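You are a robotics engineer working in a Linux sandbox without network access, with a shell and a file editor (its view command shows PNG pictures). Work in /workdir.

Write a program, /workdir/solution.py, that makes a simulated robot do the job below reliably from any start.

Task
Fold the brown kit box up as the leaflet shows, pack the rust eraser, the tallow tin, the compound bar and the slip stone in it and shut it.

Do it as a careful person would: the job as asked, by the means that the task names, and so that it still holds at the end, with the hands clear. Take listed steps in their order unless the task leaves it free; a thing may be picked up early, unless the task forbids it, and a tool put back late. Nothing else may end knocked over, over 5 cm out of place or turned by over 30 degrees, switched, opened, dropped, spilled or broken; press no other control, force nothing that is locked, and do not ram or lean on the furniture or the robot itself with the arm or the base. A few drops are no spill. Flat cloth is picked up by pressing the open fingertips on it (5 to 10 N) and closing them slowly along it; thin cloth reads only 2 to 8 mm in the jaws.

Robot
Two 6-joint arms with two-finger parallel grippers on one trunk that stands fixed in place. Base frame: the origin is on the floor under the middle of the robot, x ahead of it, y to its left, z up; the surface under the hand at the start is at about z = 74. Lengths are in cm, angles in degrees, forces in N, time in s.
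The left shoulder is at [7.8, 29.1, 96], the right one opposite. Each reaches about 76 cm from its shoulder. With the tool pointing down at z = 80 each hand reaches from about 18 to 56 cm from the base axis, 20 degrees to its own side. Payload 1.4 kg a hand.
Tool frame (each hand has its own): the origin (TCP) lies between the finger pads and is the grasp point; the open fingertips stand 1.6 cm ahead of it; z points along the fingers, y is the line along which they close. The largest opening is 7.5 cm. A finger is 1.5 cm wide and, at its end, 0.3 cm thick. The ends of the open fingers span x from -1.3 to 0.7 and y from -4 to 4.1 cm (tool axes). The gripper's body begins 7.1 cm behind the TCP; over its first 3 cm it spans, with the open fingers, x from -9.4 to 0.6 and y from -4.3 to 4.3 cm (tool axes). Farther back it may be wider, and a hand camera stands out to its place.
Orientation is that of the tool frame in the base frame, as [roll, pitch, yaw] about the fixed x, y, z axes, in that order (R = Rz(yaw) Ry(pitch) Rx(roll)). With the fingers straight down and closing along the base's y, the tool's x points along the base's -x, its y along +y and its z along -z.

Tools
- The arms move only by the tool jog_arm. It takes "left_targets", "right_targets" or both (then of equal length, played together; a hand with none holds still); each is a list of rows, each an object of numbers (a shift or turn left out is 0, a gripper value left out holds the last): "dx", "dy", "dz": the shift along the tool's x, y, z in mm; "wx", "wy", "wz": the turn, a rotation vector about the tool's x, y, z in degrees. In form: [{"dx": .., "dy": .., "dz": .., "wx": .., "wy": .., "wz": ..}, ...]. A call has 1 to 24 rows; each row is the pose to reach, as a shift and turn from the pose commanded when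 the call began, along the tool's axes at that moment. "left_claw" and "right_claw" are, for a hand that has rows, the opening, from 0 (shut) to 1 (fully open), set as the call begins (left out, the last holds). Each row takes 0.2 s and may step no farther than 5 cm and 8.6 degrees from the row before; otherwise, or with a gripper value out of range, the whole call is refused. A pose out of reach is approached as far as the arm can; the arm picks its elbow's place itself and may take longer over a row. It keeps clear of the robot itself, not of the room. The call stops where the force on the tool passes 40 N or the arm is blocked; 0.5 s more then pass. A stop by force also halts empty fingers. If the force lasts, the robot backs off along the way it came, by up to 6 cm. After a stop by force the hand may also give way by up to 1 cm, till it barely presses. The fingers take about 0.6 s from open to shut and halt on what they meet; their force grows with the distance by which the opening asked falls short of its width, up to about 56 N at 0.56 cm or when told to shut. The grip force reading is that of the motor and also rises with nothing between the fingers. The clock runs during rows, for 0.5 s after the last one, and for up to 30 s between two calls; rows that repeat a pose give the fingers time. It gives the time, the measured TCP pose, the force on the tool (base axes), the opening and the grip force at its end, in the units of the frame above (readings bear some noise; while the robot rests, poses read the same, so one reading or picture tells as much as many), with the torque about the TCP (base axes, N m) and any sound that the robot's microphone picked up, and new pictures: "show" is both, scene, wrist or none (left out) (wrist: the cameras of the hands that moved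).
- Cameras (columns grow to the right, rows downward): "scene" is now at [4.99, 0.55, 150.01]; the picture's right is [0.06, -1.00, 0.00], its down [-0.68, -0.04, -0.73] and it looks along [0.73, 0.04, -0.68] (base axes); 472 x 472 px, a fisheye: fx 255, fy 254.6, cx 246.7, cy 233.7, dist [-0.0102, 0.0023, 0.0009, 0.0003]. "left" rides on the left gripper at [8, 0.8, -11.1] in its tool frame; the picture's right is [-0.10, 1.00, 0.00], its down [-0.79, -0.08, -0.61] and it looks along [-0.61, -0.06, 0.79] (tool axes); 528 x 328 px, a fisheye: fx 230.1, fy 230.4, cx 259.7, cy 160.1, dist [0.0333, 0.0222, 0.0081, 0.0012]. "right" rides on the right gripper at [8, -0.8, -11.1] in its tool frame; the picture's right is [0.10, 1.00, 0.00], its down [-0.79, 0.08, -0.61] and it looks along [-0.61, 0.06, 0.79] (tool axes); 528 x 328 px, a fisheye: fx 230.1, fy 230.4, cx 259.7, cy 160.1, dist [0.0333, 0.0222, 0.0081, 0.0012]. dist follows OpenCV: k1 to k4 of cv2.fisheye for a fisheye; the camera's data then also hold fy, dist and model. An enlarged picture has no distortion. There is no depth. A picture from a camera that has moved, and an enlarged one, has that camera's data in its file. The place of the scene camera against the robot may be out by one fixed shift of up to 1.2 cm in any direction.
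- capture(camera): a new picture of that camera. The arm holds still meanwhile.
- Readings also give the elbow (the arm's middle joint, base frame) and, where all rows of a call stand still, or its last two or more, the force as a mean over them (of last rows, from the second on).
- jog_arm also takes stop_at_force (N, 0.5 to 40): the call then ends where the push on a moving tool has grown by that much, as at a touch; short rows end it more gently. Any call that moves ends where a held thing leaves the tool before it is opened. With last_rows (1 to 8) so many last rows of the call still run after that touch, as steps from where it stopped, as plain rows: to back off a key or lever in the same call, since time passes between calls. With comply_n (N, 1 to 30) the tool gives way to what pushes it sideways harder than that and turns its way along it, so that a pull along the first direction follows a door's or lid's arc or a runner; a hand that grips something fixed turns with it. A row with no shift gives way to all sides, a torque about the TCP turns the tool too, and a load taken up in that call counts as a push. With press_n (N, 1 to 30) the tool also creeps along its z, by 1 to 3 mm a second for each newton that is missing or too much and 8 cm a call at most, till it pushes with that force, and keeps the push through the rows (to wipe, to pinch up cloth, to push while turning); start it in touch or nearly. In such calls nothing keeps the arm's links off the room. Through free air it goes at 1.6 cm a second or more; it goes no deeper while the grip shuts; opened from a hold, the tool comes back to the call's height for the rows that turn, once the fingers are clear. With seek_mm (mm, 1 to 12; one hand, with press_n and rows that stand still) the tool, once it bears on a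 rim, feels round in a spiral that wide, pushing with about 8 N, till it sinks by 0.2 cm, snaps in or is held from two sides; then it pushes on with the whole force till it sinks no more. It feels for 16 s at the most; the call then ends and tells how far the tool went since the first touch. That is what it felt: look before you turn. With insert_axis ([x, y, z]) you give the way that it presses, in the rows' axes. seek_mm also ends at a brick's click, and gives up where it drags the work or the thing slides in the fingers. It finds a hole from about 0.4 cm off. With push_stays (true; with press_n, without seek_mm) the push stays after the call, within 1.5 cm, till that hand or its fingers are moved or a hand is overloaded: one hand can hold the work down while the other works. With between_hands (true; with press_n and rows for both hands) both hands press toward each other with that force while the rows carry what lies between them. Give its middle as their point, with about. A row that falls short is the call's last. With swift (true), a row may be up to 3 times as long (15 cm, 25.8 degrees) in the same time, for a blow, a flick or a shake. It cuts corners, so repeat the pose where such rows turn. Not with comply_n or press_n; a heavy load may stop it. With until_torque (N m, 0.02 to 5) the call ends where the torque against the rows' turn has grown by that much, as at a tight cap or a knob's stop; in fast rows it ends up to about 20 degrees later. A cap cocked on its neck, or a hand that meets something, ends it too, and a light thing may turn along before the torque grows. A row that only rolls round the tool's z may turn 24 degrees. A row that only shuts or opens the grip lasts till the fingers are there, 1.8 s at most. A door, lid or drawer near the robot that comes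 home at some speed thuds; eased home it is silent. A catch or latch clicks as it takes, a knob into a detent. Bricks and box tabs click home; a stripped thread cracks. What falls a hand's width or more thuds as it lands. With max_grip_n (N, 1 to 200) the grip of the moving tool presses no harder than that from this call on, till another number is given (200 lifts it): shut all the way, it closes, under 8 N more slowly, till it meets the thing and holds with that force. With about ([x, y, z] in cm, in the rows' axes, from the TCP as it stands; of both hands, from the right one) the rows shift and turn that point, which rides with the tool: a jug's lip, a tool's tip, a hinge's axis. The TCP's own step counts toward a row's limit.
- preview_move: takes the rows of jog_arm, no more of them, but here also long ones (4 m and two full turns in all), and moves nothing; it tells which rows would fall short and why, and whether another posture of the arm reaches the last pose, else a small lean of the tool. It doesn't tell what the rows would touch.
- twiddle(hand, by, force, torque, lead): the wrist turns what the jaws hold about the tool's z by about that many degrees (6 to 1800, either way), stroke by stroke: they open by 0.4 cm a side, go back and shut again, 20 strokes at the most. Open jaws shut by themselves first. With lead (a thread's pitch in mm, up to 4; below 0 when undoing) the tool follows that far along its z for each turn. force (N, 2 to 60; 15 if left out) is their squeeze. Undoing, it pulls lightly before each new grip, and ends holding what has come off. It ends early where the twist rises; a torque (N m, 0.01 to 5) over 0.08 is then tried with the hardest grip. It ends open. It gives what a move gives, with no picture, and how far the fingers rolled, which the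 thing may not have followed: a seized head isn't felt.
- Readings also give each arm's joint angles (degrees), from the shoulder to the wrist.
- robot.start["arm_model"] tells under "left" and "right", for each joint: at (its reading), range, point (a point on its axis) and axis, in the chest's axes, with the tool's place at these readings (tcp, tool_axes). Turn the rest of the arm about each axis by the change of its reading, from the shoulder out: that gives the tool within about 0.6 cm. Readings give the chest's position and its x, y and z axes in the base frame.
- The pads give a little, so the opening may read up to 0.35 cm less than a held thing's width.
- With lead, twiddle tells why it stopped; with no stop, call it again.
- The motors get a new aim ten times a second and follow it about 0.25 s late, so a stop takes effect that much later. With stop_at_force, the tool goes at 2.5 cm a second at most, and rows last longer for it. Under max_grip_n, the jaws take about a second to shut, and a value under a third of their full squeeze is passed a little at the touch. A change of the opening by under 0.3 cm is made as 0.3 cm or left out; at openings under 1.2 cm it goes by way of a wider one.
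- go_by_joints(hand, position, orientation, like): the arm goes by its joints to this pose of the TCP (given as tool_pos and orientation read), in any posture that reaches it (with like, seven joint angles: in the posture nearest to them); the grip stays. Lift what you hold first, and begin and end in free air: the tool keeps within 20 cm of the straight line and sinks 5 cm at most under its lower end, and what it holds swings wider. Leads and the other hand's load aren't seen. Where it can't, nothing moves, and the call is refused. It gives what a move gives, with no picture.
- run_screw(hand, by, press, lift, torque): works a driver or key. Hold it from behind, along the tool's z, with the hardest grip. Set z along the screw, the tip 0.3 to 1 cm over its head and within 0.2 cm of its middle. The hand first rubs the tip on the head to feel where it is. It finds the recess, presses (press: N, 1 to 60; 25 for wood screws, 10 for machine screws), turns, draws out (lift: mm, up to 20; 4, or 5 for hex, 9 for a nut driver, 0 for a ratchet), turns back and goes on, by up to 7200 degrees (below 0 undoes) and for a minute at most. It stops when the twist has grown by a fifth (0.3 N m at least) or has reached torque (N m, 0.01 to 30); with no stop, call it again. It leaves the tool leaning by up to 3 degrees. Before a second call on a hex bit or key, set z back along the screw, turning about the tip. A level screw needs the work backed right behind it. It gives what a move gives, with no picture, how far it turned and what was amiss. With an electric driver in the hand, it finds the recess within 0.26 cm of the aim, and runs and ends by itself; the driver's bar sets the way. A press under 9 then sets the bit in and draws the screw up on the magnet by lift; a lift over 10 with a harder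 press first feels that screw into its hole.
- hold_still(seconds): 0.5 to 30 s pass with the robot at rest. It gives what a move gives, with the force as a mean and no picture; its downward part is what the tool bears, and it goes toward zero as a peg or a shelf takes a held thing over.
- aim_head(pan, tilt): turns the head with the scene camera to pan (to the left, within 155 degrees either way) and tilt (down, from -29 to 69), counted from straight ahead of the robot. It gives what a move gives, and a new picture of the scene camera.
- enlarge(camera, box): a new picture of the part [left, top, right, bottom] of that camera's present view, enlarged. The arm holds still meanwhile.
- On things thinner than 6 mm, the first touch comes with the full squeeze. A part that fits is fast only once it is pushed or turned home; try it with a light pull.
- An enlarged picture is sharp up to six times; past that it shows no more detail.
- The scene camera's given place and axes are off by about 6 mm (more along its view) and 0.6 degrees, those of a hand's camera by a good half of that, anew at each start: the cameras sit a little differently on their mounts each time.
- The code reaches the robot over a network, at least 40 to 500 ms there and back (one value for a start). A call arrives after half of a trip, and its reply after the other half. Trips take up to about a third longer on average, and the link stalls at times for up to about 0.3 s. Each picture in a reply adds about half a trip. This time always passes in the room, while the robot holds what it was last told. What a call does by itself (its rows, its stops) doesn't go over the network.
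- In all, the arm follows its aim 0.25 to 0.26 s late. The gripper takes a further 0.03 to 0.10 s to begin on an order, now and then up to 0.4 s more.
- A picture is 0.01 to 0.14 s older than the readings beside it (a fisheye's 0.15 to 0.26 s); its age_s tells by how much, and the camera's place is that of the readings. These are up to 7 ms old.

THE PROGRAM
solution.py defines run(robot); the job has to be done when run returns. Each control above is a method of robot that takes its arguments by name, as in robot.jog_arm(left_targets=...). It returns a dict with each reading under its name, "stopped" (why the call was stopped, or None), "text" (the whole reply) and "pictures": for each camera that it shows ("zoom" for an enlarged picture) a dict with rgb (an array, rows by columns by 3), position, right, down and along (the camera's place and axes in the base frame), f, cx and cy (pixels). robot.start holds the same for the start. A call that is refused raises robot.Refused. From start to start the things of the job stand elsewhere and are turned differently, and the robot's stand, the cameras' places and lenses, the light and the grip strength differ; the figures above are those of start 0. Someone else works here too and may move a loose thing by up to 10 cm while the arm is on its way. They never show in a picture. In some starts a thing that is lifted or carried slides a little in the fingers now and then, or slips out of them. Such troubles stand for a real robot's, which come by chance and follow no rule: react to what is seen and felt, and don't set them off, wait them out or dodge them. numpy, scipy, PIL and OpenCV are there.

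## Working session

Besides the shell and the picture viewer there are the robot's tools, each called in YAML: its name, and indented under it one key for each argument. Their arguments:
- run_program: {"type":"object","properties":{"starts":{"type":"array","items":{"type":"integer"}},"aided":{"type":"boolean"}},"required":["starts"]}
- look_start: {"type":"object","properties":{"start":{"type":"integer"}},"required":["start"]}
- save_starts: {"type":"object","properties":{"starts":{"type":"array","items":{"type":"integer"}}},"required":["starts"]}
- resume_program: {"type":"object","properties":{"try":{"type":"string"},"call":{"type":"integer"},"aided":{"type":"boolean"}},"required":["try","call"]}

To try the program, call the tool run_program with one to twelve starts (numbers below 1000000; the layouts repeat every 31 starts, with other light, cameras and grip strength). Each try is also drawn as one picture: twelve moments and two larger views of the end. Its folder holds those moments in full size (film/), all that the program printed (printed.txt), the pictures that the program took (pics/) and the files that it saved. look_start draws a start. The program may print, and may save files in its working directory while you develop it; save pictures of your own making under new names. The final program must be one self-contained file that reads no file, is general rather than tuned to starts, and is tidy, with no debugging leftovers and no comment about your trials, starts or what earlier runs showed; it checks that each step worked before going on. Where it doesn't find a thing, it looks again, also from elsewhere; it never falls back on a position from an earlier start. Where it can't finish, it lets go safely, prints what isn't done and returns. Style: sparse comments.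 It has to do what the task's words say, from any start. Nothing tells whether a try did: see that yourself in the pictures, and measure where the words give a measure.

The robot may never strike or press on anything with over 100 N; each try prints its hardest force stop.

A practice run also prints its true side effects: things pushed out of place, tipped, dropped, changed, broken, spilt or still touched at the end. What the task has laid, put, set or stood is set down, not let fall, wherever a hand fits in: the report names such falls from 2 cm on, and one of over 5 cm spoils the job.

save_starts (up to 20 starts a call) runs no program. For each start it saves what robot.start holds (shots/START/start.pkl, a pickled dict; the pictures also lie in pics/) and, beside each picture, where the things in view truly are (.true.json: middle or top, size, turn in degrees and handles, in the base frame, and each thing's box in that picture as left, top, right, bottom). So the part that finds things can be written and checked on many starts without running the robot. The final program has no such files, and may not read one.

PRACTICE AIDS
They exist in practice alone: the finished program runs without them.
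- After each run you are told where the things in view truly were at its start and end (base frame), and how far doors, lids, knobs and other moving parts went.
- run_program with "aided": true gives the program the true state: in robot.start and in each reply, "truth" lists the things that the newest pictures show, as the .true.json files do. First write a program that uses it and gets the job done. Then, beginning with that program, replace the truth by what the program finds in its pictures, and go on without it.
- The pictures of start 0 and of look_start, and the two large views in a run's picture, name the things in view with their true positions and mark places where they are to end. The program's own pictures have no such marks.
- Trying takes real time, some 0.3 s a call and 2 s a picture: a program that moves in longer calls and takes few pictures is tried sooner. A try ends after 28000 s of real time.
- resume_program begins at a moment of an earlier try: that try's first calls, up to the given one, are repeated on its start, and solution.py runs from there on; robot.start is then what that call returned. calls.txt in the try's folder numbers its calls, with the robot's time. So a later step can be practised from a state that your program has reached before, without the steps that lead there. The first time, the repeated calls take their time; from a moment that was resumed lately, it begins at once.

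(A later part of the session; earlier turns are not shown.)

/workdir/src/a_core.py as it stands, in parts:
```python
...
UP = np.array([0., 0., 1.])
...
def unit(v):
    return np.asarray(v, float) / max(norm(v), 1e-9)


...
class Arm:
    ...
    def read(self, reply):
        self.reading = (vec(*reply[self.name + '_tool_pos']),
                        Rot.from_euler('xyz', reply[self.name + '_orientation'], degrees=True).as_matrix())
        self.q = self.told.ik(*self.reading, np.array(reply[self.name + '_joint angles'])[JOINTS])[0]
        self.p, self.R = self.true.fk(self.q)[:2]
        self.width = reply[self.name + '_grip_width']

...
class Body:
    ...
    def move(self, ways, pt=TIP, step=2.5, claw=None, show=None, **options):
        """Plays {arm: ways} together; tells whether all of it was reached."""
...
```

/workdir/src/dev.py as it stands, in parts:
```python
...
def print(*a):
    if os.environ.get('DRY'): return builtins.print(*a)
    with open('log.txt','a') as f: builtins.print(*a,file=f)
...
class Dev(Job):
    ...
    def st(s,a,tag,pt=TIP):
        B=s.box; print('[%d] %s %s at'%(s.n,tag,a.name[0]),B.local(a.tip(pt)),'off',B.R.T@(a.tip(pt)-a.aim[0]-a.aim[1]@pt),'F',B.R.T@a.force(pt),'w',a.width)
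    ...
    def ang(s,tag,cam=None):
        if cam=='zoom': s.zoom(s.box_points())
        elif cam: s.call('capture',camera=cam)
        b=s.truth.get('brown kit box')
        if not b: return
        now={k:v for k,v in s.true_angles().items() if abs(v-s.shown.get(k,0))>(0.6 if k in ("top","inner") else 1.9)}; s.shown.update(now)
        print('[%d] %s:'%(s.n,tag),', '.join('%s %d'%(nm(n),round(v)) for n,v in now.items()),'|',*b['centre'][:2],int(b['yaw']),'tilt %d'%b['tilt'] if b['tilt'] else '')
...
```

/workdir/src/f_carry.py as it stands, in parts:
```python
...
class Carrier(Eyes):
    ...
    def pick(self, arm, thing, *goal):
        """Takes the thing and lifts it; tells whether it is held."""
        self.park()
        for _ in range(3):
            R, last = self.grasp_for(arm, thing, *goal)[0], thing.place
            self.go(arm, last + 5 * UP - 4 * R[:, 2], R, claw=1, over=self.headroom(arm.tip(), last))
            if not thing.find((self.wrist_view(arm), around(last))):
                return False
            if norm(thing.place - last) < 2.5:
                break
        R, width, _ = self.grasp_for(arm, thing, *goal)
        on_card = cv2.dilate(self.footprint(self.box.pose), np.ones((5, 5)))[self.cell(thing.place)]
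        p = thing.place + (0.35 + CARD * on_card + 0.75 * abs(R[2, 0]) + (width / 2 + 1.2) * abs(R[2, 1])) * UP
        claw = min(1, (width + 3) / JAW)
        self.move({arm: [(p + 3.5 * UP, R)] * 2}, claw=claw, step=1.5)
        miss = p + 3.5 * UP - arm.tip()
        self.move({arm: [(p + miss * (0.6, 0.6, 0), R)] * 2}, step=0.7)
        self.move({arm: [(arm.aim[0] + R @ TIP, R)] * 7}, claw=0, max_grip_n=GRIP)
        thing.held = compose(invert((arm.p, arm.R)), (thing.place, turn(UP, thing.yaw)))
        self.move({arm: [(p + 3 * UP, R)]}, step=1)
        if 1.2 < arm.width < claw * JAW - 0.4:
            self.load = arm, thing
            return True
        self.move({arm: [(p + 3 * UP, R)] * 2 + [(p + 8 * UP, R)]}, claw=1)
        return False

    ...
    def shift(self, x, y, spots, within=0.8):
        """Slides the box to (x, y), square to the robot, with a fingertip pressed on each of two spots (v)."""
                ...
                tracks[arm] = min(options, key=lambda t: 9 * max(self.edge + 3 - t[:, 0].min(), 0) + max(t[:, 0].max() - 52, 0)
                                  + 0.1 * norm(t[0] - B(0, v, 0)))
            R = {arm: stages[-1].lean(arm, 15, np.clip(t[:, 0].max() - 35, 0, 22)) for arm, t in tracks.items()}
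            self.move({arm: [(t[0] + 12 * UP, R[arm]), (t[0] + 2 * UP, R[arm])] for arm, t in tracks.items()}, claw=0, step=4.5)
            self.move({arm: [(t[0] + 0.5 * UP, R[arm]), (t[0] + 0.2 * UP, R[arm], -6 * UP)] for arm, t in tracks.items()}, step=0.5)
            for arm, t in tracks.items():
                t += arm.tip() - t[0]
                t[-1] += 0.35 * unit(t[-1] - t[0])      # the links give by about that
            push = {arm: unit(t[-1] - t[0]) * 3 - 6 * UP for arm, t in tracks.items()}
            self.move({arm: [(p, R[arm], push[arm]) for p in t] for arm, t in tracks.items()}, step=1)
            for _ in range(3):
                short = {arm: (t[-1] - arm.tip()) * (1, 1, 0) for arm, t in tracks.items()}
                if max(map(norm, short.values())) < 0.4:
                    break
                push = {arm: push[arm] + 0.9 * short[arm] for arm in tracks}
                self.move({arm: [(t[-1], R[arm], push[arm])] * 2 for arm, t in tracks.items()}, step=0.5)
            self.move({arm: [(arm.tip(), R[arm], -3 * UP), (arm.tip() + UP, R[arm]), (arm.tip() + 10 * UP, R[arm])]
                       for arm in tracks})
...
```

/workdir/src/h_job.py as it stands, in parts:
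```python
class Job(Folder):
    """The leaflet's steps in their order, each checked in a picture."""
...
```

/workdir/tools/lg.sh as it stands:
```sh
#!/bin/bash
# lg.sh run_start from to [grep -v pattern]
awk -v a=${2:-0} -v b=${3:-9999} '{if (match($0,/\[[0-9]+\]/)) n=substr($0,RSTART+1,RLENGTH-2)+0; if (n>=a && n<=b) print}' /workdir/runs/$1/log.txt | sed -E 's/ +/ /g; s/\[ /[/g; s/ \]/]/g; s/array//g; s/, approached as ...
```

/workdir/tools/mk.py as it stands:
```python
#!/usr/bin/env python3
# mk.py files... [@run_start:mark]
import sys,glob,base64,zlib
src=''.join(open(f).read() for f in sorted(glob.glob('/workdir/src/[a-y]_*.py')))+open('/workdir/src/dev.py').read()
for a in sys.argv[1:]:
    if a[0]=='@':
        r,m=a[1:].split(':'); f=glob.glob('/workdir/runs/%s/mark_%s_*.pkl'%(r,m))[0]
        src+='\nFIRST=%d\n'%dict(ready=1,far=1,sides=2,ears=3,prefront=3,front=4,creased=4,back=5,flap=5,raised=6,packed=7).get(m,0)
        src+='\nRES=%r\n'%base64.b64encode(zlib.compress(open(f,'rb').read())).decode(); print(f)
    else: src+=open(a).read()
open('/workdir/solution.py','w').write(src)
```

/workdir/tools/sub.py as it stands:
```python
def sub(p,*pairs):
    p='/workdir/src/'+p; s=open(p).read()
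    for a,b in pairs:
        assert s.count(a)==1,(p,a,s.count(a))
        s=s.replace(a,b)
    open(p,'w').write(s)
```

View /workdir/runs/071_start9/film.png

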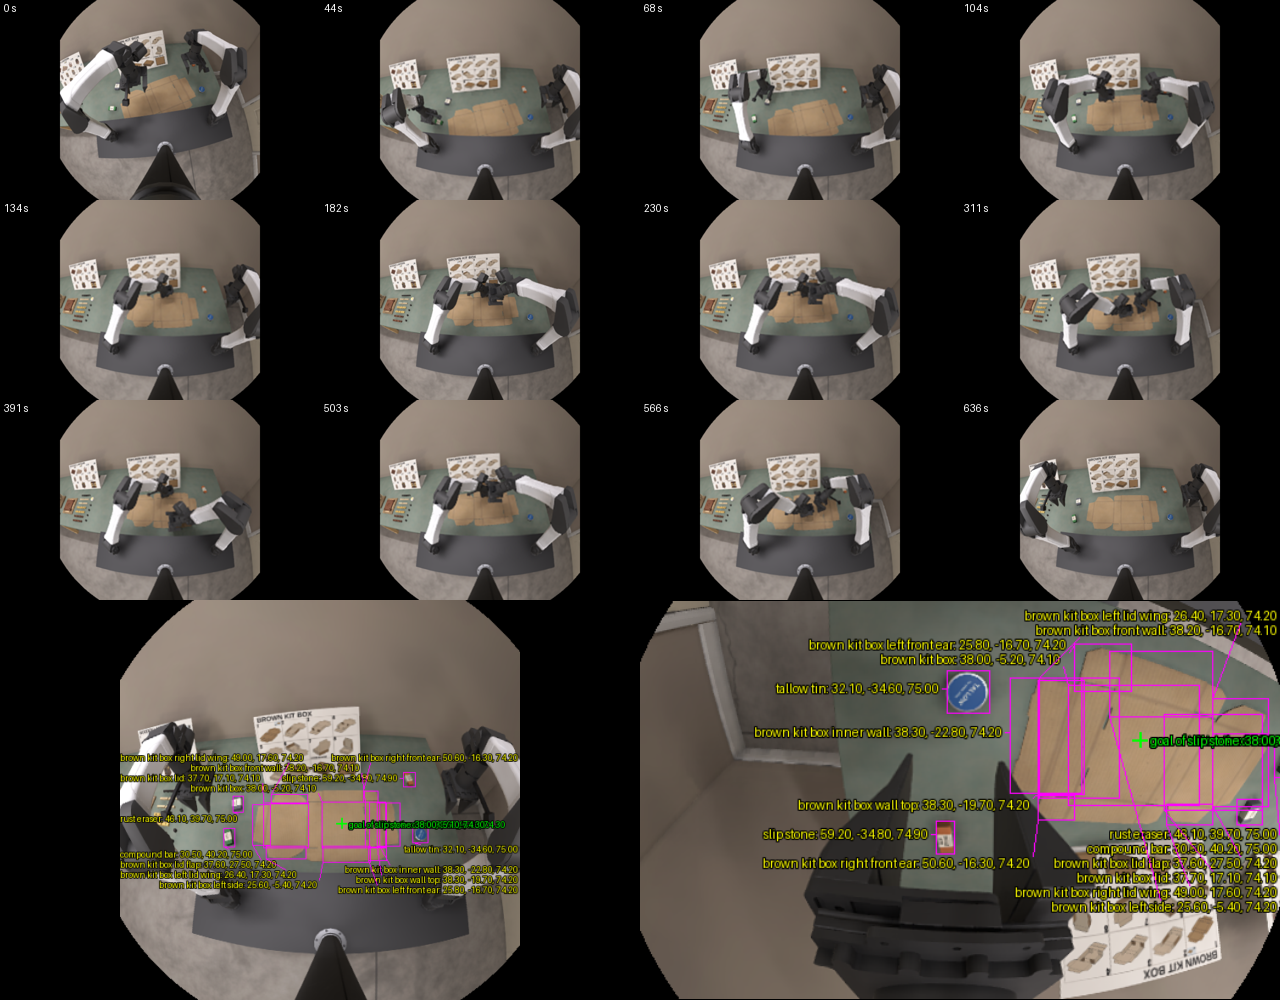

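```bash
cd /workdir; grep -m1 blocked runs/071_start9/log.txt; tools/lg.sh 071_start9 100 268 'hold|down|\] in |look' | head -22; sed -n '28,50p' runs/071_start17/calls.txt | tr '\n' ';'; python3 - <<'E'
from PIL import Image
import glob
fs=sorted(glob.glob('runs/071_start17/film/*.png')); print([f[-11:] for f in fs])
ims=[Image.open(f) for f in fs[4:8]]; print(ims[0].size)
w,h=ims[0].size
W=Image.new('RGB',(1200,800))
for i,im in enumerate(ims): W.paste(im.crop((int(w*.2),int(h*.28),int(w*.8),int(h*.68))).resize((600,400)),(600*(i%2),400*(i//2)))
W.save('/tmp/a.png')
E
```

```text
  [60] stopped in row 3 (left hand): the arm was blocked (hand on something outside); the command
[104] look (44.4 -5.9 3) q=0.99 side+=1: | 44.0 -5.1 3 
[113] look (39.6 -5.9 2) q=0.99 : | 39.2 -5.2 2 
[122] look (38.3 -5.9 2) q=0.99 : | 37.9 -5.1 2 
[125] hold l at [-3.1 5.2 1.3] off [0.2 0.6 -0.1] F [3.1 -1.6 -17] w 0.0
[127] down r at [16.2 -3.8 0.6] off [-0.1 -0.3 0.1] F [0.3 0.8 -4] w 7.5
[128] in r at [15.2 -3.7 0.5] off [0.4 -0.2 -0.1] F [-4.2 0.1 -1.9] w 7.5
[137] look (38.4 -6.0 1) q=0.98 side+=73: | 37.9 -5.2 2 
[140] hold l at [-3.2 5.1 1.3] off [0.2 0.6 -0.1] F [3.2 -1.6 -17.4] w 0.0
[142] down r at [16.3 -3.7 0.6] off [-0.1 -0.2 0.1] F [0.2 0.6 -3.9] w 7.5
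[143] in r at [15.2 -3.7 0.5] off [0.3 -0.2 -0.1] F [-4.5 0.1 -2.1] w 7.5
[152] look (38.4 -6.1 1) q=0.99 side+=73: | 37.9 -5.3 1 
[161] look (40.6 -5.8 2) q=0.98 : | 40.1 -5.1 2 
[164] hold l at [11.2 2.3 1.2] off [0 -0 0] F [-0 0 -0] w 0.0
[166] down r at [-16.7 1.1 0.5] off [-0.1 -0.3 0.1] F [0.2 2.2 -6.4] w 7.47
[167] in r at [-14.4 1 0.6] off [0.8 -0.3 0.1] F [3.8 2.1 -4.6] w 7.5
[174] look (43.0 -5.7 3) q=0.97 side+=0: | 42.5 -4.9 4 
[183] look (41.1 -6.0 2) q=0.97 : | 40.7 -5.2 3 
[186] hold l at [11.1 2.4 1.2] off [-0 0 0] F [-0 0 -0] w 0.0
[188] down r at [-16.5 1.5 0.5] off [0.1 0 0] F [0.1 0.4 -3.6] w 7.5
[189] in r at [-13 1.1 0.7] off [2.2 -0.3 0.2] F [2.1 2 -3.6] w 7.5
[196] look (43.4 -6.0 4) q=0.97 side+=1: | 42.9 -5.2 4 
[205] look (41.2 -5.9 3) q=0.97 : | 40.8 -5.1 3 
28 55.8 s enlarge;29 59.6 s jog_arm;30 62.5 s jog_arm;31 65.9 s jog_arm;32 66.9 s jog_arm;33 67.9 s jog_arm;34 68.9 s jog_arm;35 70.7 s jog_arm;36 74.2 s jog_arm;37 74.3 s enlarge;38 74.6 s enlarge;39 78.4 s jog_arm;40 81.2 s jog_arm;41 84.7 s jog_arm;42 85.7 s jog_arm;43 86.7 s jog_arm;44 87.7 s jog_arm;45 89.5 s jog_arm;46 93.0 s jog_arm;47 93.1 s enlarge;48 93.4 s enlarge;49 97.2 s jog_arm;50 100.1 s jog_arm;['m/00_0s.png', '/01_11s.png', '/02_24s.png', '/03_47s.png', '/04_60s.png', '/05_74s.png', '/06_87s.png', '07_100s.png', '08_112s.png', '09_134s.png', '10_151s.png', '11_159s.png']
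(640, 400)
```

View /tmp/a.png

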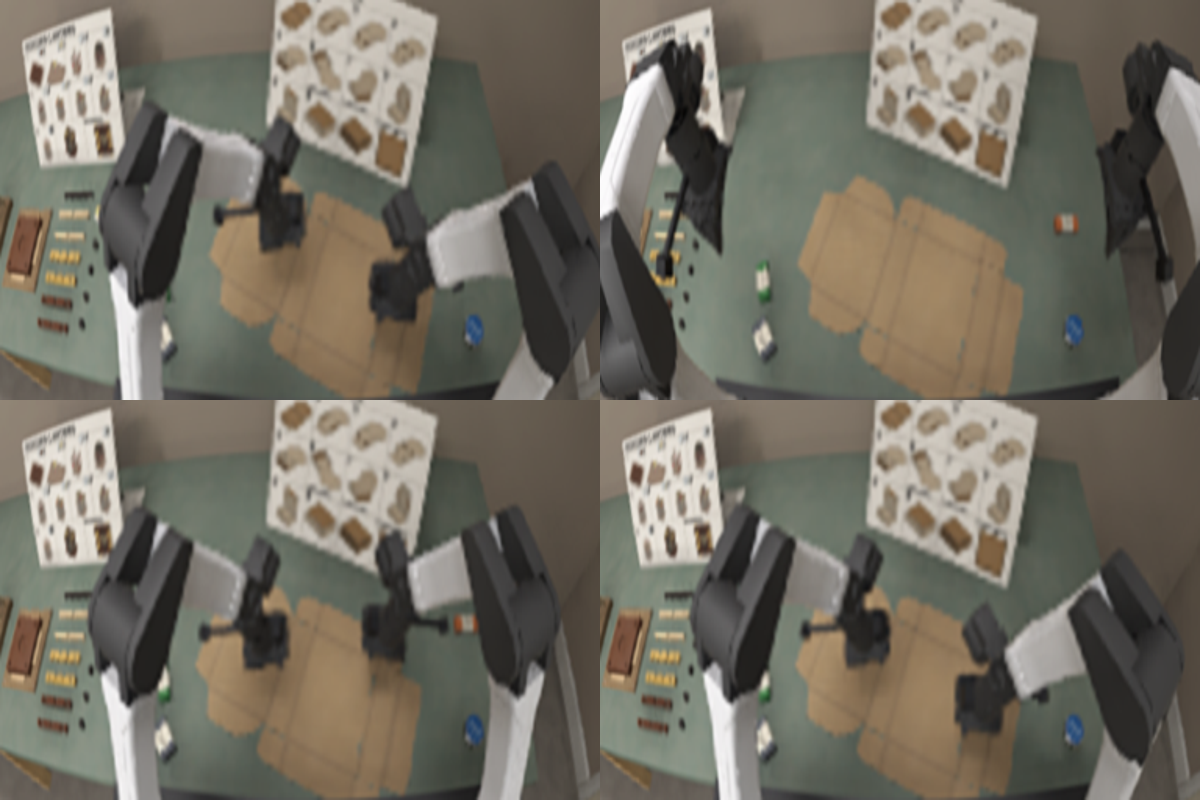

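```bash
cd /workdir; python3 - <<'E'
exec(open('tools/sub.py').read())
sub('f_carry.py',
("""            push = {arm: unit(""","""            for arm in tracks: self.st(arm, 'set')  #D
            push = {arm: unit("""),
("""            for _ in range(3):
                short""","""            for arm in tracks: self.st(arm, 'slid')  #D
            self.ang('slid', 'zoom')  #D
            for _ in range(3):
                short"""))
E
cat > ex/s1.py <<'E'

def run(robot):
    job = Job(robot)
    try: job.shift(41, job.y, (-11, 18))
    except Failed as e: print(e)
E
python3 tools/mk.py @071_start17:ready ex/s1.py
```

```text
/workdir/runs/071_start17/mark_ready_28.pkl
```

resume_program:
  try: "071_start17"
  call: 28
  aided: true

```text
start 17: the program ran to its end; ended at 164 s after 61 calls; force stops 0; side effects: none; picture: runs/072_start17/film.png
truly, at the start (base frame, cm): brown kit box middle [34.8, -7.3, 74.1], turned -23.0 degrees; rust eraser middle [26.0, 37.6, 75.0], turned 39.0 degrees; brown kit box inside top [34.8, -7.1, 74.3], turned -23.0 degrees; tallow tin middle [27.3, -38.6, 75.0], turned -131.0 degrees; compound bar middle [29.9, 24.7, 75.2], turned 160.0 degrees; slip stone middle [46.6, -40.8, 74.9], turned -89.0 degrees; brown kit box right front ear middle [41.9, -22.4, 74.1], turned to 0.0 degrees (shut 90.0, open 0.0); brown kit box wall top middle [29.2, -20.7, 74.1], turned to 0.0 degrees (shut 90.0, open 0.0); brown kit box front wall middle [30.4, -17.8, 74.1], turned to -0.0 degrees (shut 90.0, open 0.0); brown kit box inner wall middle [28.0, -23.5, 74.1], turned to 0.0 degrees (shut 90.0, open 0.0); brown kit box left back ear middle [27.6, 7.9, 74.1], turned to 0.0 degrees (shut 90.0, open 0.0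); brown kit box right side middle [46.2, -12.0, 74.1], turned to -0.0 degrees (shut 90.0, open 0.0); brown kit box left side middle [23.3, -2.5, 74.1], turned to -0.0 degrees (shut 90.0, open 0.0); brown kit box left lid wing middle [33.0, 18.0, 74.1], turned to -0.0 degrees (shut 90.0, open 0.0); brown kit box left front ear middle [19.0, -12.9, 74.1], turned to -0.0 degrees (shut 90.0, open 0.0); brown kit box back wall middle [39.1, 3.3, 74.1], turned to 0.0 degrees (shut 90.0, open 0.0)
truly, at the end (base frame, cm): brown kit box middle [37.6, -4.9, 74.2], turned -8.0 degrees; rust eraser middle [26.0, 37.6, 75.0], turned 39.0 degrees; brown kit box inside top [37.6, -4.8, 74.3], turned -8.0 degrees; tallow tin middle [27.3, -38.6, 75.0], turned -131.0 degrees; compound bar middle [35.7, 39.6, 75.0], turned -162.0 degrees; slip stone middle [46.6, -40.8, 74.9], turned -89.0 degrees; brown kit box inner wall middle [35.0, -22.3, 74.2], turned to 0.0 degrees (shut 90.0, open 0.0); brown kit box lid flap middle [42.3, 27.5, 74.2], turned to 0.1 degrees (shut 90.0, open 0.0); brown kit box wall top middle [35.5, -19.3, 74.2], turned to 0.2 degrees (shut 90.0, open 0.0); brown kit box left lid wing middle [29.6, 19.2, 74.2], turned to 0.1 degrees (shut 90.0, open 0.0); brown kit box front wall middle [35.9, -16.2, 74.2], turned to -0.0 degrees (shut 90.0, open 0.0); brown kit box left front ear middle [23.7, -14.3, 74.2], turned to 0.0 degrees (shut 90.0, open 0.0); brown kit box lid middle [40.8, 17.2, 74.1], turned to 0.0 degrees (shut 90.0, open 0.0); brown kit box right front ear middle [48.2, -17.8, 74.2], turned to 0.0 degrees (shut 90.0, open 0.0); post cap middle [26.5, 65.0, 74.8], turned -90.0 degrees; post cap middle [31.7, 65.0, 74.8], turned -90.0 degrees
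truly, parts that move: brown kit box right front ear turns from 90 (shut) to 0 (open) degrees: 0 at the start, 0 to 0 on the way, 0 at the end; brown kit box wall top turns from 90 (shut) to 0 (open) degrees: 0 at the start, 0 to 0.2 on the way, 0.2 at the end; brown kit box front wall turns from 90 (shut) to 0 (open) degrees: -0 at the start, -0 to -0 on the way, -0 at the end; brown kit box inner wall turns from 90 (shut) to 0 (open) degrees: 0 at the start, 0 to 0 on the way, 0 at the end; brown kit box left back ear turns from 90 (shut) to 0 (open) degrees: 0 at the start, 0 to 0 on the way, 0 at the end; brown kit box right side turns from 90 (shut) to 0 (open) degrees: -0 at the start, -0 to 0.1 on the way, 0.1 at the end; brown kit box left side turns from 90 (shut) to 0 (open) degrees: -0 at the start, -0 to -0 on the way, 0 at the end; brown kit box left lid wing turns from 90 (shut) to 0 (open) degrees: -0 at the start, -0 to 0.1 on the way, 0.1 at the end
```

```bash
cd /workdir; tools/lg.sh 072_start17 28 66 | head -26; ls runs/072_start17/pics | grep png | head -5 | tr '\n' ' '
```

```text
[30] set r at [-0.3 -11.4 0.6] off [-0.3 -0.4 0.1] F [0.7 0.8 -10.9] w 0.0
[30] set l at [-0.6 18 0.4] off [-0.6 0 -0.1] F [0.5 -0.1 -7.1] w 0.0
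[31] slid r at [9.5 -5.7 0.8] off [0.9 0.6 0.2] F [0.9 0.5 -5.2] w 0.0
[31] slid l at [-3.5 20.9 0.4] off [-0.1 -0.1 -0] F [-2.3 2.2 -6.1] w 0.0
[32] slid: | 34.2 -4.7 -21 
[39] look (34.9 -5.5 -21) q=0.97 : | 34.2 -4.7 -21 
[41] set r at [-0.3 -11.4 0.6] off [-0.3 -0.4 0.1] F [0.6 0.7 -10.5] w 0.0
[41] set l at [-0.7 18.1 0.4] off [-0.7 0.1 -0.1] F [0.5 -0.2 -7.4] w 0.0
[42] slid r at [10.7 -9 0.7] off [0.8 -0.2 0.1] F [0.9 0.6 -6.1] w 0.0
[42] slid l at [-1.5 19.1 0.4] off [-0.2 0.1 -0.1] F [-1.7 1.8 -6] w 0.0
[43] slid: | 34.2 -4.1 -20 
[50] look (34.8 -4.9 -20) q=0.97 : | 34.2 -4.1 -20 
[52] set r at [-0.3 -11.5 0.6] off [-0.3 -0.5 0.1] F [0.5 0.9 -10.7] w 0.0
[52] set l at [-0.5 18.2 0.4] off [-0.5 0.2 -0.1] F [0.2 -0.2 -6.5] w 0.0
[53] slid r at [10.9 -9.8 0.7] off [0.9 -0.1 0.1] F [1 0.4 -5.6] w 0.0
[53] slid l at [0.4 18.8 0.5] off [0.5 0.4 0.1] F [1.6 0.9 -5.8] w 0.0
[54] slid: | 35.6 -4.3 -17 
[61] look (36.3 -5.1 -18) q=0.99 : | 35.6 -4.3 -17 
[63] set r at [-0.4 -11.4 0.6] off [-0.4 -0.4 0.1] F [0.7 0.7 -10.5] w 0.0
[63] set l at [-0.6 18.3 0.4] off [-0.6 0.3 -0.1] F [0.3 -0.2 -7] w 0.0
[64] slid r at [8.2 -10.3 0.7] off [0.1 -0 0.1] F [2.4 0.2 -7] w 0.0
[64] slid l at [-2 17.8 0.4] off [-0.4 -0.1 -0] F [-2.4 -1 -6.8] w 0.0
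[65] slid: | 36.1 -4.5 -14 
037_zoom.png 043_zoom.png 050_zoom.png 051_zoom.png 057_zoom.png 
```

```bash
cd /workdir; python3 - <<'E'
exec(open('tools/sub.py').read())
sub('f_carry.py',
("push = {arm: unit(t[-1] - t[0]) * 3 - 6 * UP for","push = {arm: (10 + attempt) * (0.35 * unit(t[-1] - t[0]) - UP) for"),
("""self.move({arm: [(p, R[arm], push[arm]) for p in t] for arm, t in tracks.items()}, step=1)""",
"""self.move({arm: [(t[0], R[arm], push[arm] * UP)] + [(p, R[arm], push[arm]) for p in t] for arm, t in tracks.items()}, step=1)"""))
E
python3 tools/mk.py @071_start17:ready ex/s1.py
```

```text
/workdir/runs/071_start17/mark_ready_28.pkl
```

resume_program:
  try: "071_start17"
  call: 28
  aided: true

```text
start 17: the program ran to its end; ended at 156 s after 50 calls; force stops 0; side effects: none; picture: runs/073_start17/film.png
truly, at the start (base frame, cm): brown kit box middle [34.8, -7.3, 74.1], turned -23.0 degrees; rust eraser middle [26.0, 37.6, 75.0], turned 39.0 degrees; brown kit box inside top [34.8, -7.1, 74.3], turned -23.0 degrees; tallow tin middle [27.3, -38.6, 75.0], turned -131.0 degrees; compound bar middle [29.9, 24.7, 75.2], turned 160.0 degrees; slip stone middle [46.6, -40.8, 74.9], turned -89.0 degrees; brown kit box right front ear middle [41.9, -22.4, 74.1], turned to 0.0 degrees (shut 90.0, open 0.0); brown kit box wall top middle [29.2, -20.7, 74.1], turned to 0.0 degrees (shut 90.0, open 0.0); brown kit box front wall middle [30.4, -17.8, 74.1], turned to -0.0 degrees (shut 90.0, open 0.0); brown kit box inner wall middle [28.0, -23.5, 74.1], turned to 0.0 degrees (shut 90.0, open 0.0); brown kit box left back ear middle [27.6, 7.9, 74.1], turned to 0.0 degrees (shut 90.0, open 0.0); brown kit box right side middle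 [46.2, -12.0, 74.1], turned to -0.0 degrees (shut 90.0, open 0.0); brown kit box left side middle [23.3, -2.5, 74.1], turned to -0.0 degrees (shut 90.0, open 0.0); brown kit box left lid wing middle [33.0, 18.0, 74.1], turned to -0.0 degrees (shut 90.0, open 0.0); brown kit box left front ear middle [19.0, -12.9, 74.1], turned to -0.0 degrees (shut 90.0, open 0.0); brown kit box back wall middle [39.1, 3.3, 74.1], turned to 0.0 degrees (shut 90.0, open 0.0)
truly, at the end (base frame, cm): brown kit box middle [39.6, -5.1, 74.2], turned -3.0 degrees; rust eraser middle [26.0, 37.6, 75.0], turned 39.0 degrees; brown kit box inside top [39.6, -4.9, 74.3], turned -3.0 degrees; tallow tin middle [27.3, -38.6, 75.0], turned -131.0 degrees; compound bar middle [35.7, 39.6, 75.0], turned -162.0 degrees; slip stone middle [46.6, -40.8, 74.9], turned -89.0 degrees; brown kit box lid flap middle [41.3, 27.6, 74.2], turned to 0.1 degrees (shut 90.0, open 0.0); brown kit box inner wall middle [38.7, -22.6, 74.2], turned to -0.0 degrees (shut 90.0, open 0.0); brown kit box wall top middle [38.8, -19.6, 74.2], turned to 0.5 degrees (shut 90.0, open 0.0); brown kit box left lid wing middle [29.5, 18.2, 74.2], turned to 0.4 degrees (shut 90.0, open 0.0); brown kit box left front ear middle [26.6, -15.7, 74.2], turned to 0.0 degrees (shut 90.0, open 0.0); brown kit box front wall middle [39.0, -16.5, 74.2], turned to 0.0 degrees (shut 90.0, open 0.0); brown kit box lid middle [40.8, 17.2, 74.1], turned to 0.0 degrees (shut 90.0, open 0.0); post cap middle [26.5, 65.0, 74.8], turned -90.0 degrees; post cap middle [31.7, 65.0, 74.8], turned -90.0 degrees; post cap middle [36.9, 65.0, 74.8], turned -90.0 degrees
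truly, parts that move: brown kit box right front ear turns from 90 (shut) to 0 (open) degrees: 0 at the start, 0 to 0 on the way, 0 at the end; brown kit box wall top turns from 90 (shut) to 0 (open) degrees: 0 at the start, 0 to 0.5 on the way, 0.5 at the end; brown kit box front wall turns from 90 (shut) to 0 (open) degrees: -0 at the start, -0.2 to 0.2 on the way, 0 at the end; brown kit box inner wall turns from 90 (shut) to 0 (open) degrees: 0 at the start, 0 to 0 on the way, -0 at the end; brown kit box left back ear turns from 90 (shut) to 0 (open) degrees: 0 at the start, 0 to 0 on the way, 0 at the end; brown kit box right side turns from 90 (shut) to 0 (open) degrees: -0 at the start, -0 to 0.1 on the way, 0.1 at the end; brown kit box left side turns from 90 (shut) to 0 (open) degrees: -0 at the start, -0 to -0 on the way, -0 at the end; brown kit box left lid wing turns from 90 (shut) to 0 (open) degrees: -0 at the start, -0 to 0.4 on the way, 0.4 at the end
```

```bash
cd /workdir; tools/lg.sh 073_start17 28 66 | head -26; tools/lg.sh 071_start12 256 345 'look|up:|up l|rolled|shut|pinch|released|regain|stopped' | head -40
```

```text
[30] set r at [-0.3 -11.4 0.6] off [-0.3 -0.4 0.1] F [0.7 0.8 -10.9] w 0.0
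[30] set l at [-0.6 18 0.4] off [-0.6 0 -0.1] F [0.5 -0.1 -7.1] w 0.0
[31] slid r at [5 -8.4 0.5] off [-3.5 -2.2 -0.1] F [6.4 3.2 -17.9] w 0.0
[31] slid l at [-3.3 20.9 0.3] off [0.2 -0.1 -0.1] F [-3 2.4 -8.8] w 0.0
[32] slid: | 37.3 -5.6 -12 
[38] look (38.4 -6.3 -11) q=0.99 : | 37.7 -5.4 -11 
[40] set r at [-0.3 -11.3 0.6] off [-0.3 -0.3 0.1] F [0.5 0.5 -9.3] w 0.0
[40] set l at [-0.6 18.2 0.4] off [-0.6 0.2 -0.1] F [0.6 -0.3 -7.2] w 0.0
[41] slid r at [0.9 -11.4 0.5] off [-3.7 -1.1 -0.1] F [6.9 1.1 -18.5] w 0.0
[41] slid l at [-1.7 18.7 0.3] off [0.2 -0.1 -0.1] F [-4.1 1.7 -9.3] w 0.0
[42] slid: | 38.0 -5.2 -9 
[48] look (38.7 -5.9 -8) q=0.99 : | 38.0 -5.0 -7 
[50] set r at [-0.5 -11.4 0.6] off [-0.5 -0.4 0.1] F [0.6 0.5 -9.4] w 0.0
[50] set l at [-0.4 18.3 0.5] off [-0.4 0.3 -0] F [0.3 -0.4 -6.8] w 0.0
[51] slid r at [-0.1 -11.7 0.5] off [-3.7 -0.7 -0.1] F [7.4 0.2 -19.1] w 0.0
[51] slid l at [-0.9 18.6 0.2] off [-0.1 0.1 -0.2] F [-4.6 1.5 -10.6] w 0.0
[52] slid: | 38.0 -5.0 -7 
[58] look (39.0 -5.8 -6) q=0.99 : | 38.3 -5.0 -6 
[60] set r at [-0.5 -11.3 0.6] off [-0.5 -0.3 0.1] F [0.5 0.4 -9.1] w 0.0
[60] set l at [-0.5 18.3 0.4] off [-0.5 0.3 -0.1] F [0.3 -0.2 -7.1] w 0.0
[61] slid r at [0.2 -11.7 0.5] off [-2.9 -0.6 -0.1] F [7 0.2 -19.2] w 0.0
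[61] slid l at [-0.5 18 0.4] off [-0.2 0.1 -0.1] F [2 -3.8 -13.3] w 0.0
[62] slid: | 38.6 -5.1 -6 
[256] look (41.3 6.2 -1) q=0.99 front=6: front 8, back 0 | 42.8 6.8 179 
[266] up: top 4, inner 3, front 90 | 42.7 6.8 179 
[266] up l at [-0 -7.9 9] off [-0 0.8 0.2] F [-1 0.9 0.6] w 7.49
[275] rolled: top 92, inner 15, front 74, ear-- 89, ear+- 89, side- 90, side+ 90 | 42.7 6.8 179 
[275] rolled l at [-0 -6.1 5.3] off [-0 -0 2.4] F [0.2 -0.4 -19.2] w 7.49
[278] shut: top 81, inner 5 | 42.7 6.8 179 
[278] shut l at [0 -9.1 5.9] off [0 -0.7 0.5] F [-0.3 1.1 -5.6] w 0.0
[283] released: ear-- 91, ear+- 91, front 51, top 52 | 42.7 6.8 179 
[286] look (41.3 6.3 -1) q=0.99 front=53: | 42.7 6.8 179 
[296] regain: inner 112, top 3, front 69, back 5, ear-- 150, ear+- 150, side+ 92, side- 92 | 42.8 6.7 179 tilt 4
[296] regain l at [-0 -8.4 4.7] off [-0 0.9 1.7] F [0.1 0.5 -13.6] w 5.08
[299] shut: inner 108, top 7, back 2 | 42.8 6.7 179 tilt 2
[299] shut l at [-0 -7.3 4] off [-0 0.2 0.5] F [-0.3 -1 -6.4] w 5.15
[301] shut: | 42.8 6.7 179 tilt 3
[301] shut l at [-0 -7.2 4.1] off [-0 0.1 0.2] F [-0.3 -0.9 -4.9] w 5.15
[304] shut: front 71 | 42.8 6.7 179 tilt 2
[304] shut l at [0 -7.2 4] off [0 0.1 0.5] F [-0.3 -0.8 -6.2] w 5.15
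[306] shut: top 6, ear-- 152, ear+- 151 | 42.8 6.7 179 tilt 3
[306] shut l at [-0 -7.2 4.2] off [-0 0.1 0.2] F [-0.3 -0.7 -4.7] w 5.15
[309] shut: | 42.8 6.7 179 tilt 1
[309] shut l at [-0 -7.2 3.8] off [-0 0.1 0.5] F [-0.3 -0.9 -6.3] w 5.15
[311] shut: top 6 | 42.8 6.7 179 tilt 2
[311] shut l at [-0 -7.1 4] off [-0 0 0.1] F [-0.5 -0.9 -4.8] w 5.15
[314] shut: inner 107 | 42.8 6.7 179 tilt 1
[314] shut l at [-0 -7.1 3.9] off [-0 0.1 0.5] F [-0.2 -0.8 -6.1] w 5.15
[316] shut: front 74 | 42.8 6.7 179 tilt 2
[316] shut l at [0 -7 4] off [0 0.1 0.1] F [-0.4 -0.7 -4.4] w 5.15
[321] released: side+ 89, ear-- 91, ear+- 91, inner 65, front 51, top 15 | 42.8 6.6 179 
[324] look (41.3 6.2 -2) q=0.98 front=50: | 42.8 6.6 179 
 [332] stopped in row 4 (left hand): the held thing left the tool; the commanded pose is now the 
[334] regain: inner 104, front 88, top 48, back 0 | 42.8 6.3 178 
[334] regain l at [-0.2 -8.2 2.5] off [-0.2 1.1 -0.5] F [0.4 0.6 -2.6] w 2.66
[337] shut: front 90, inner 120, top 60 | 42.8 6.6 178 
[337] shut l at [-0 -7.9 1.4] off [-0 -0.2 -0.1] F [-0.3 0.3 -2.9] w 0.83
[339] pinched: | 42.8 6.6 178 
[339] pinch l at [-0.1 -8.1 1.1] off [-0 -0.2 -0.3] F [-0.1 0.1 -25.7] w 0.86
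[341] pinched: inner 118, top 61 | 42.8 6.6 178 
[341] pinch l at [-0.1 -8.1 1] off [0 -0 -0] F [0.1 0.1 -25.7] w 0.86
[343] pinched: inner 117, top 62 | 42.8 6.6 178 
[343] pinch l at [-0.1 -8.1 1] off [0 0 -0.1] F [-0 0 -21.6] w 0.86
```

```bash
cd /workdir; g(){ a=$(grep 'MARK prefront' runs/$1/log.txt | cut -d' ' -f3); b=$(grep 'MARK front' runs/$1/log.txt | cut -d' ' -f3); echo "== $1"; tools/lg.sh $1 $a ${b:-999} "$2" | sed -E 's/ \|.*tilt/ TILT/; s/ \|.*//; s/, ear[-+]+ (8|9)[0-9]//g; s/, side[-+] (8|9)[0-9]//g; s/ off .* F / F/; s/ w 7.*//' | head -${3:-9} | tr '\n' ';'; echo; }; for r in 071_start26 071_start10 071_start28 070_start23 070_start24 068_start1 068_start20 068_start5; do g $r 'up [lr]|rolled|shut:|released|regain:' 11; done
```

```text
== 071_start26
[244] up r at [0.1 -8.2 9] F[-0.2 2 -0.2];[253] rolled: top 87, inner 21, front 76;[253] rolled r at [-0.1 -5.9 5.3] F[0.4 -0.7 -18.8];[256] shut: top 71, inner 102, front 90;[277] released: side- 88, inner 60, front 51, top 51;[290] regain: inner 81, front 88, top 71;[293] shut: front 90, inner 108, top 72;[303] released: top 80, inner 99;
== 071_start10
[265] up r at [-0 -8.2 8.9] F[-0.6 2 0.1];[274] rolled: top 88, inner 20, front 78;[274] rolled r at [-0.1 -6.1 5] F[0.3 -0.6 -18.4];[277] shut: top 83, inner 84, front 89;[298] released: side+ 88, inner 48, front 50, top 51;[311] regain: inner 72, front 88, top 80;[314] shut: inner 111, front 90, top 70;[326] released:;
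== 071_start28
[296] up r at [0 -8.2 8.9] F[-0.6 1.8 0.5];[305] rolled: top 88, inner 20, front 77;[305] rolled r at [-0.2 -6.2 5.1] F[0.3 -0.6 -18.3];[308] shut: top 75, inner 95, front 89;[329] released: side+ 87, inner 55, front 51, top 50;[342] regain: inner 79, front 88, top 73;[345] shut: inner 111, front 90, top 69;[355] released: top 79;
== 070_start23
[291] up r at [-0.2 -8.3 8.7] F[0.4 1.7 0.7];[297] rolled: top 92, front 80, inner 12;[297] rolled r at [-0.3 -6.4 5.4] F[0 -2.1 -8.3];[299] rolled:;[299] rolled r at [-0.4 -6.3 5.2] F[-0 -1.3 -12.5];[301] rolled: top 87, inner 23;[301] rolled r at [-0.4 -6.2 4.9] F[0.1 -0.2 -16.7];[303] rolled: front 89, top 97, inner 61;[303] rolled r at [-0.5 -6.6 2.2] F[0.5 -2.8 -5.3];[306] shut: inner 78, top 86;[308] shut: inner 85, top 81;
== 070_start24
[288] up r at [-0.1 -8 9.1] F[-0.9 1.6 -0];[294] rolled: top 81, inner 14, front 81;[294] rolled r at [-0 -5.6 5.8] F[-0.6 -2.7 -9.6];[296] rolled: top 91, front 78;[296] rolled r at [0 -6 5.2] F[-0.7 -2.3 -11.1];[298] rolled:;[298] rolled r at [0 -6 5.1] F[-0.3 -1.3 -14.8];[300] rolled: top 87, inner 22;[300] rolled r at [-0 -6 5] F[-0.1 -1.4 -16.4];[303] shut: top 89, inner 74, front 90;[305] shut: top 87, inner 77;
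== 068_start1
[242] up r at [0.1 -8.3 9] F[-0.5 2.4 -0.2];[248] rolled: top 79, inner 15, front 82;[248] rolled r at [-0.1 -5.8 5.9] F[-0.3 -2.3 -9.7];[250] rolled: top 91, front 78;[250] rolled r at [-0.1 -6.2 5.2] F[-0.3 -1.7 -11.7];[252] rolled: top 88, inner 19;[252] rolled r at [-0.1 -6 5.1] F[-0.1 -0.6 -16.4];[254] rolled: top 82, inner 31;[254] rolled r at [-0.2 -6 4.8] F[0.2 -0.8 -17.8];[257] shut: inner 72, front 89, top 91;[259] shut: inner 75, top 89;
== 068_start20
[247] up l at [-0.1 -8.1 9] F[-1.1 1.5 0.5];[253] rolled: top 90, front 85, inner 13;[253] rolled l at [-0.1 -6 5.4] F[-0.5 -2.6 -8];[255] rolled: top 93, inner 16;[255] rolled l at [-0.1 -6 5.1] F[-0.5 -2.3 -10.6];[257] rolled: top 97, front 89, inner 49;[257] rolled l at [-0.2 -6.4 3.1] F[-0.7 -2.2 -7.8];[259] rolled: inner 60;[259] rolled l at [-0.3 -6.6 2] F[-0.4 -2.6 -5.5];[262] shut: inner 78, top 86;[264] shut: inner 85, top 81;
== 068_start5
[402] up r at [-0.1 -8 8.9] F[-0.4 1.7 0.3];[408] rolled: top 92, front 79, inner 13;[408] rolled r at [-0.2 -5.9 5.2] F[-0.5 -2.7 -8.3];[410] rolled:;[410] rolled r at [-0.2 -5.9 5.2] F[-0.2 -2.5 -10.8];[412] rolled: top 90, inner 16;[412] rolled r at [-0.2 -5.9 5.1] F[0.1 -1.5 -14.3];[414] rolled: top 83, inner 30;[414] rolled r at [-0.2 -5.9 4.8] F[0.2 -1.8 -15.5];[417] shut: top 94, inner 67, front 89;[419] shut: top 92, inner 70;
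```

```bash
cd /workdir; g(){ echo "== $1"; tools/lg.sh $1 $2 $3 "$4" | sed -E 's/ \|.*tilt/ TILT/; s/ \|.*//; s/,? ear[-+]+ (8|9)[0-9]//g; s/,? side[-+] (8|9)[0-9]//g; s/ off .* F / F/; s/ w 7.*//' | tr '\n' ';'; echo; }; g 071_start26 254 300 'shut|pinch|SOUND|regain'; g 071_start10 275 322 'shut|pinch|SOUND|regain'; g 070_start24 301 315 'shut|pinch|SOUND|regain'; g 071_start12 345 474 'look|released|regain:|pressed'
```

```text
== 071_start26
[256] shut: top 71, inner 102, front 90;[256] shut r at [-0.1 -8.1 5.3] F[-0.2 -0.4 -4] w 0.89;[258] pinched: top 72, inner 101;[258] pinch r at [-0.3 -8.2 5.1] F[-0.3 0 -26.7] w 0.89;[260] pinched:;[260] pinch r at [-0.2 -8.2 5.1] F[0 0.1 -26] w 0.92;[262] pinched:;[262] pinch r at [-0.2 -8.2 5.2] F[0 0.1 -22.3] w 0.92;[264] pinched:;[264] pinch r at [-0.1 -8.2 5.2] F[-0.1 -0 -16.4] w 0.92;[266] pinched:;[266] pinch r at [-0.2 -8.2 5.1] F[-0.2 -0 -27] w 0.92;[268] pinched:;[268] pinch r at [-0.2 -8.2 5.1] F[-0.1 -0 -26.2] w 0.92;[270] pinched:;[270] pinch r at [-0.2 -8.2 5.2] F[-0 0 -22.3] w 0.92;[272] pinched:;[272] pinch r at [-0.1 -8.2 5.2] F[-0.1 -0 -16.4] w 0.92;[290] regain: inner 81, front 88, top 71;[290] regain r at [-0.1 -8.4 2.5] F[-0.1 0.8 -3.1] w 2.81;[293] shut: front 90, inner 108, top 72;[293] shut r at [0 -7.8 1.5] F[-0 -0.1 -2.8] w 0.82;[295] pinched: inner 106, top 74;[295] pinch r at [-0.2 -7.9 1.3] F[-0.1 -0.1 -26.2] w 0.86;[297] pinched: inner 102, top 79;[297] pinch r at [-0.1 -7.8 1.2] F[0.2 0.1 -25.5] w 0.89; SOUND 298 click, click;[299] pinched: inner 100, top 80;[299] pinch r at [-0 -7.8 0.9] F[-0.2 -0.2 -20.5] w 0.89;
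== 071_start10
[277] shut: top 83, inner 84, front 89;[277] shut r at [-0.1 -8.3 5.2] F[-0.3 -0.2 -5] w 0.96;[279] pinched:;[279] pinch r at [-0.1 -8.3 4.9] F[-0.4 -0.1 -26.1] w 0.96;[281] pinched:;[281] pinch r at [-0.1 -8.3 4.9] F[-0.2 -0 -26.4] w 0.99;[283] pinched: inner 83;[283] pinch r at [-0.1 -8.3 4.9] F[-0.2 -0 -22.6] w 0.99;[285] pinched:;[285] pinch r at [-0.1 -8.3 5] F[-0.3 -0 -16.9] w 1.01;[287] pinched:;[287] pinch r at [-0.1 -8.3 4.8] F[-0.3 -0.1 -26.6] w 0.99;[289] pinched: top 83;[289] pinch r at [-0.1 -8.4 4.8] F[-0.2 -0 -26.4] w 0.99;[291] pinched:;[291] pinch r at [-0.1 -8.4 4.9] F[-0.2 -0 -22.6] w 0.99;[293] pinched: inner 82;[293] pinch r at [-0.1 -8.3 5] F[-0.2 -0.1 -17] w 1.01;[311] regain: inner 72, front 88, top 80;[311] regain r at [-0.2 -8.7 2.5] F[-0.4 1 -3.3] w 2.7;[314] shut: inner 111, front 90, top 70;[314] shut r at [-0.1 -8.2 2.1] F[-0.2 0.5 -3.9] w 0.84;[316] pinched: inner 110, top 70;[316] pinch r at [-0.1 -8.4 1.7] F[-0.3 0 -25.4] w 0.87;[318] pinched: inner 104, top 76;[318] pinch r at [-0 -8.5 1.6] F[-0.1 -0 -25.8] w 0.9;[320] pinched: inner 101, top 79;[320] pinch r at [-0 -8.5 1.6] F[-0.2 -0 -22.3] w 0.9; SOUND 321 click, click;[322] pinched: inner 100, top 80;[322] pinch r at [-0 -8.5 1.5] F[-0.4 -0.2 -16] w 0.93;
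== 070_start24
[303] shut: top 89, inner 74, front 90;[303] shut r at [0 -7.9 3.2] F[-0.7 -0.2 -3.7] w 1.65;[305] shut: top 87, inner 77;[305] shut r at [0.1 -7.9 3.2] F[-0.6 -0.3 -3.7] w 1.62;[308] shut: inner 110, top 70;[308] shut r at [0.1 -8.2 2.3] F[-0.2 0.8 -4] w 0.84;[310] pinched: inner 109, top 72;[310] pinch r at [0.1 -8.5 2] F[-0.4 0.1 -26.1] w 0.87;[312] pinched: inner 105, top 75;[312] pinch r at [0.1 -8.6 1.9] F[-0 0 -25.8] w 0.9; SOUND 313 click, click;[314] pinched: inner 100, top 80;[314] pinch r at [0.2 -8.6 1.9] F[-0.6 -0.1 -22.5] w 0.9;
== 071_start12
[358] released: inner 69, top 27, front 52;[361] look (41.4 6.0 -2) q=0.99 front=51:;[371] regain: inner 103, front 88, top 50;[395] released: inner 70, top 28, front 52;[398] look (41.5 5.8 -2) q=0.99 front=51:;[408] regain: inner 101, front 88, top 50;[432] released: inner 70, top 29, front 52;[435] look (41.6 6.6 -2) q=0.99 front=52:;[445] regain: inner 104, front 88, top 48;[469] released: inner 70, top 29, front 52;[472] look (41.6 6.6 -3) q=0.99 front=52:;
```

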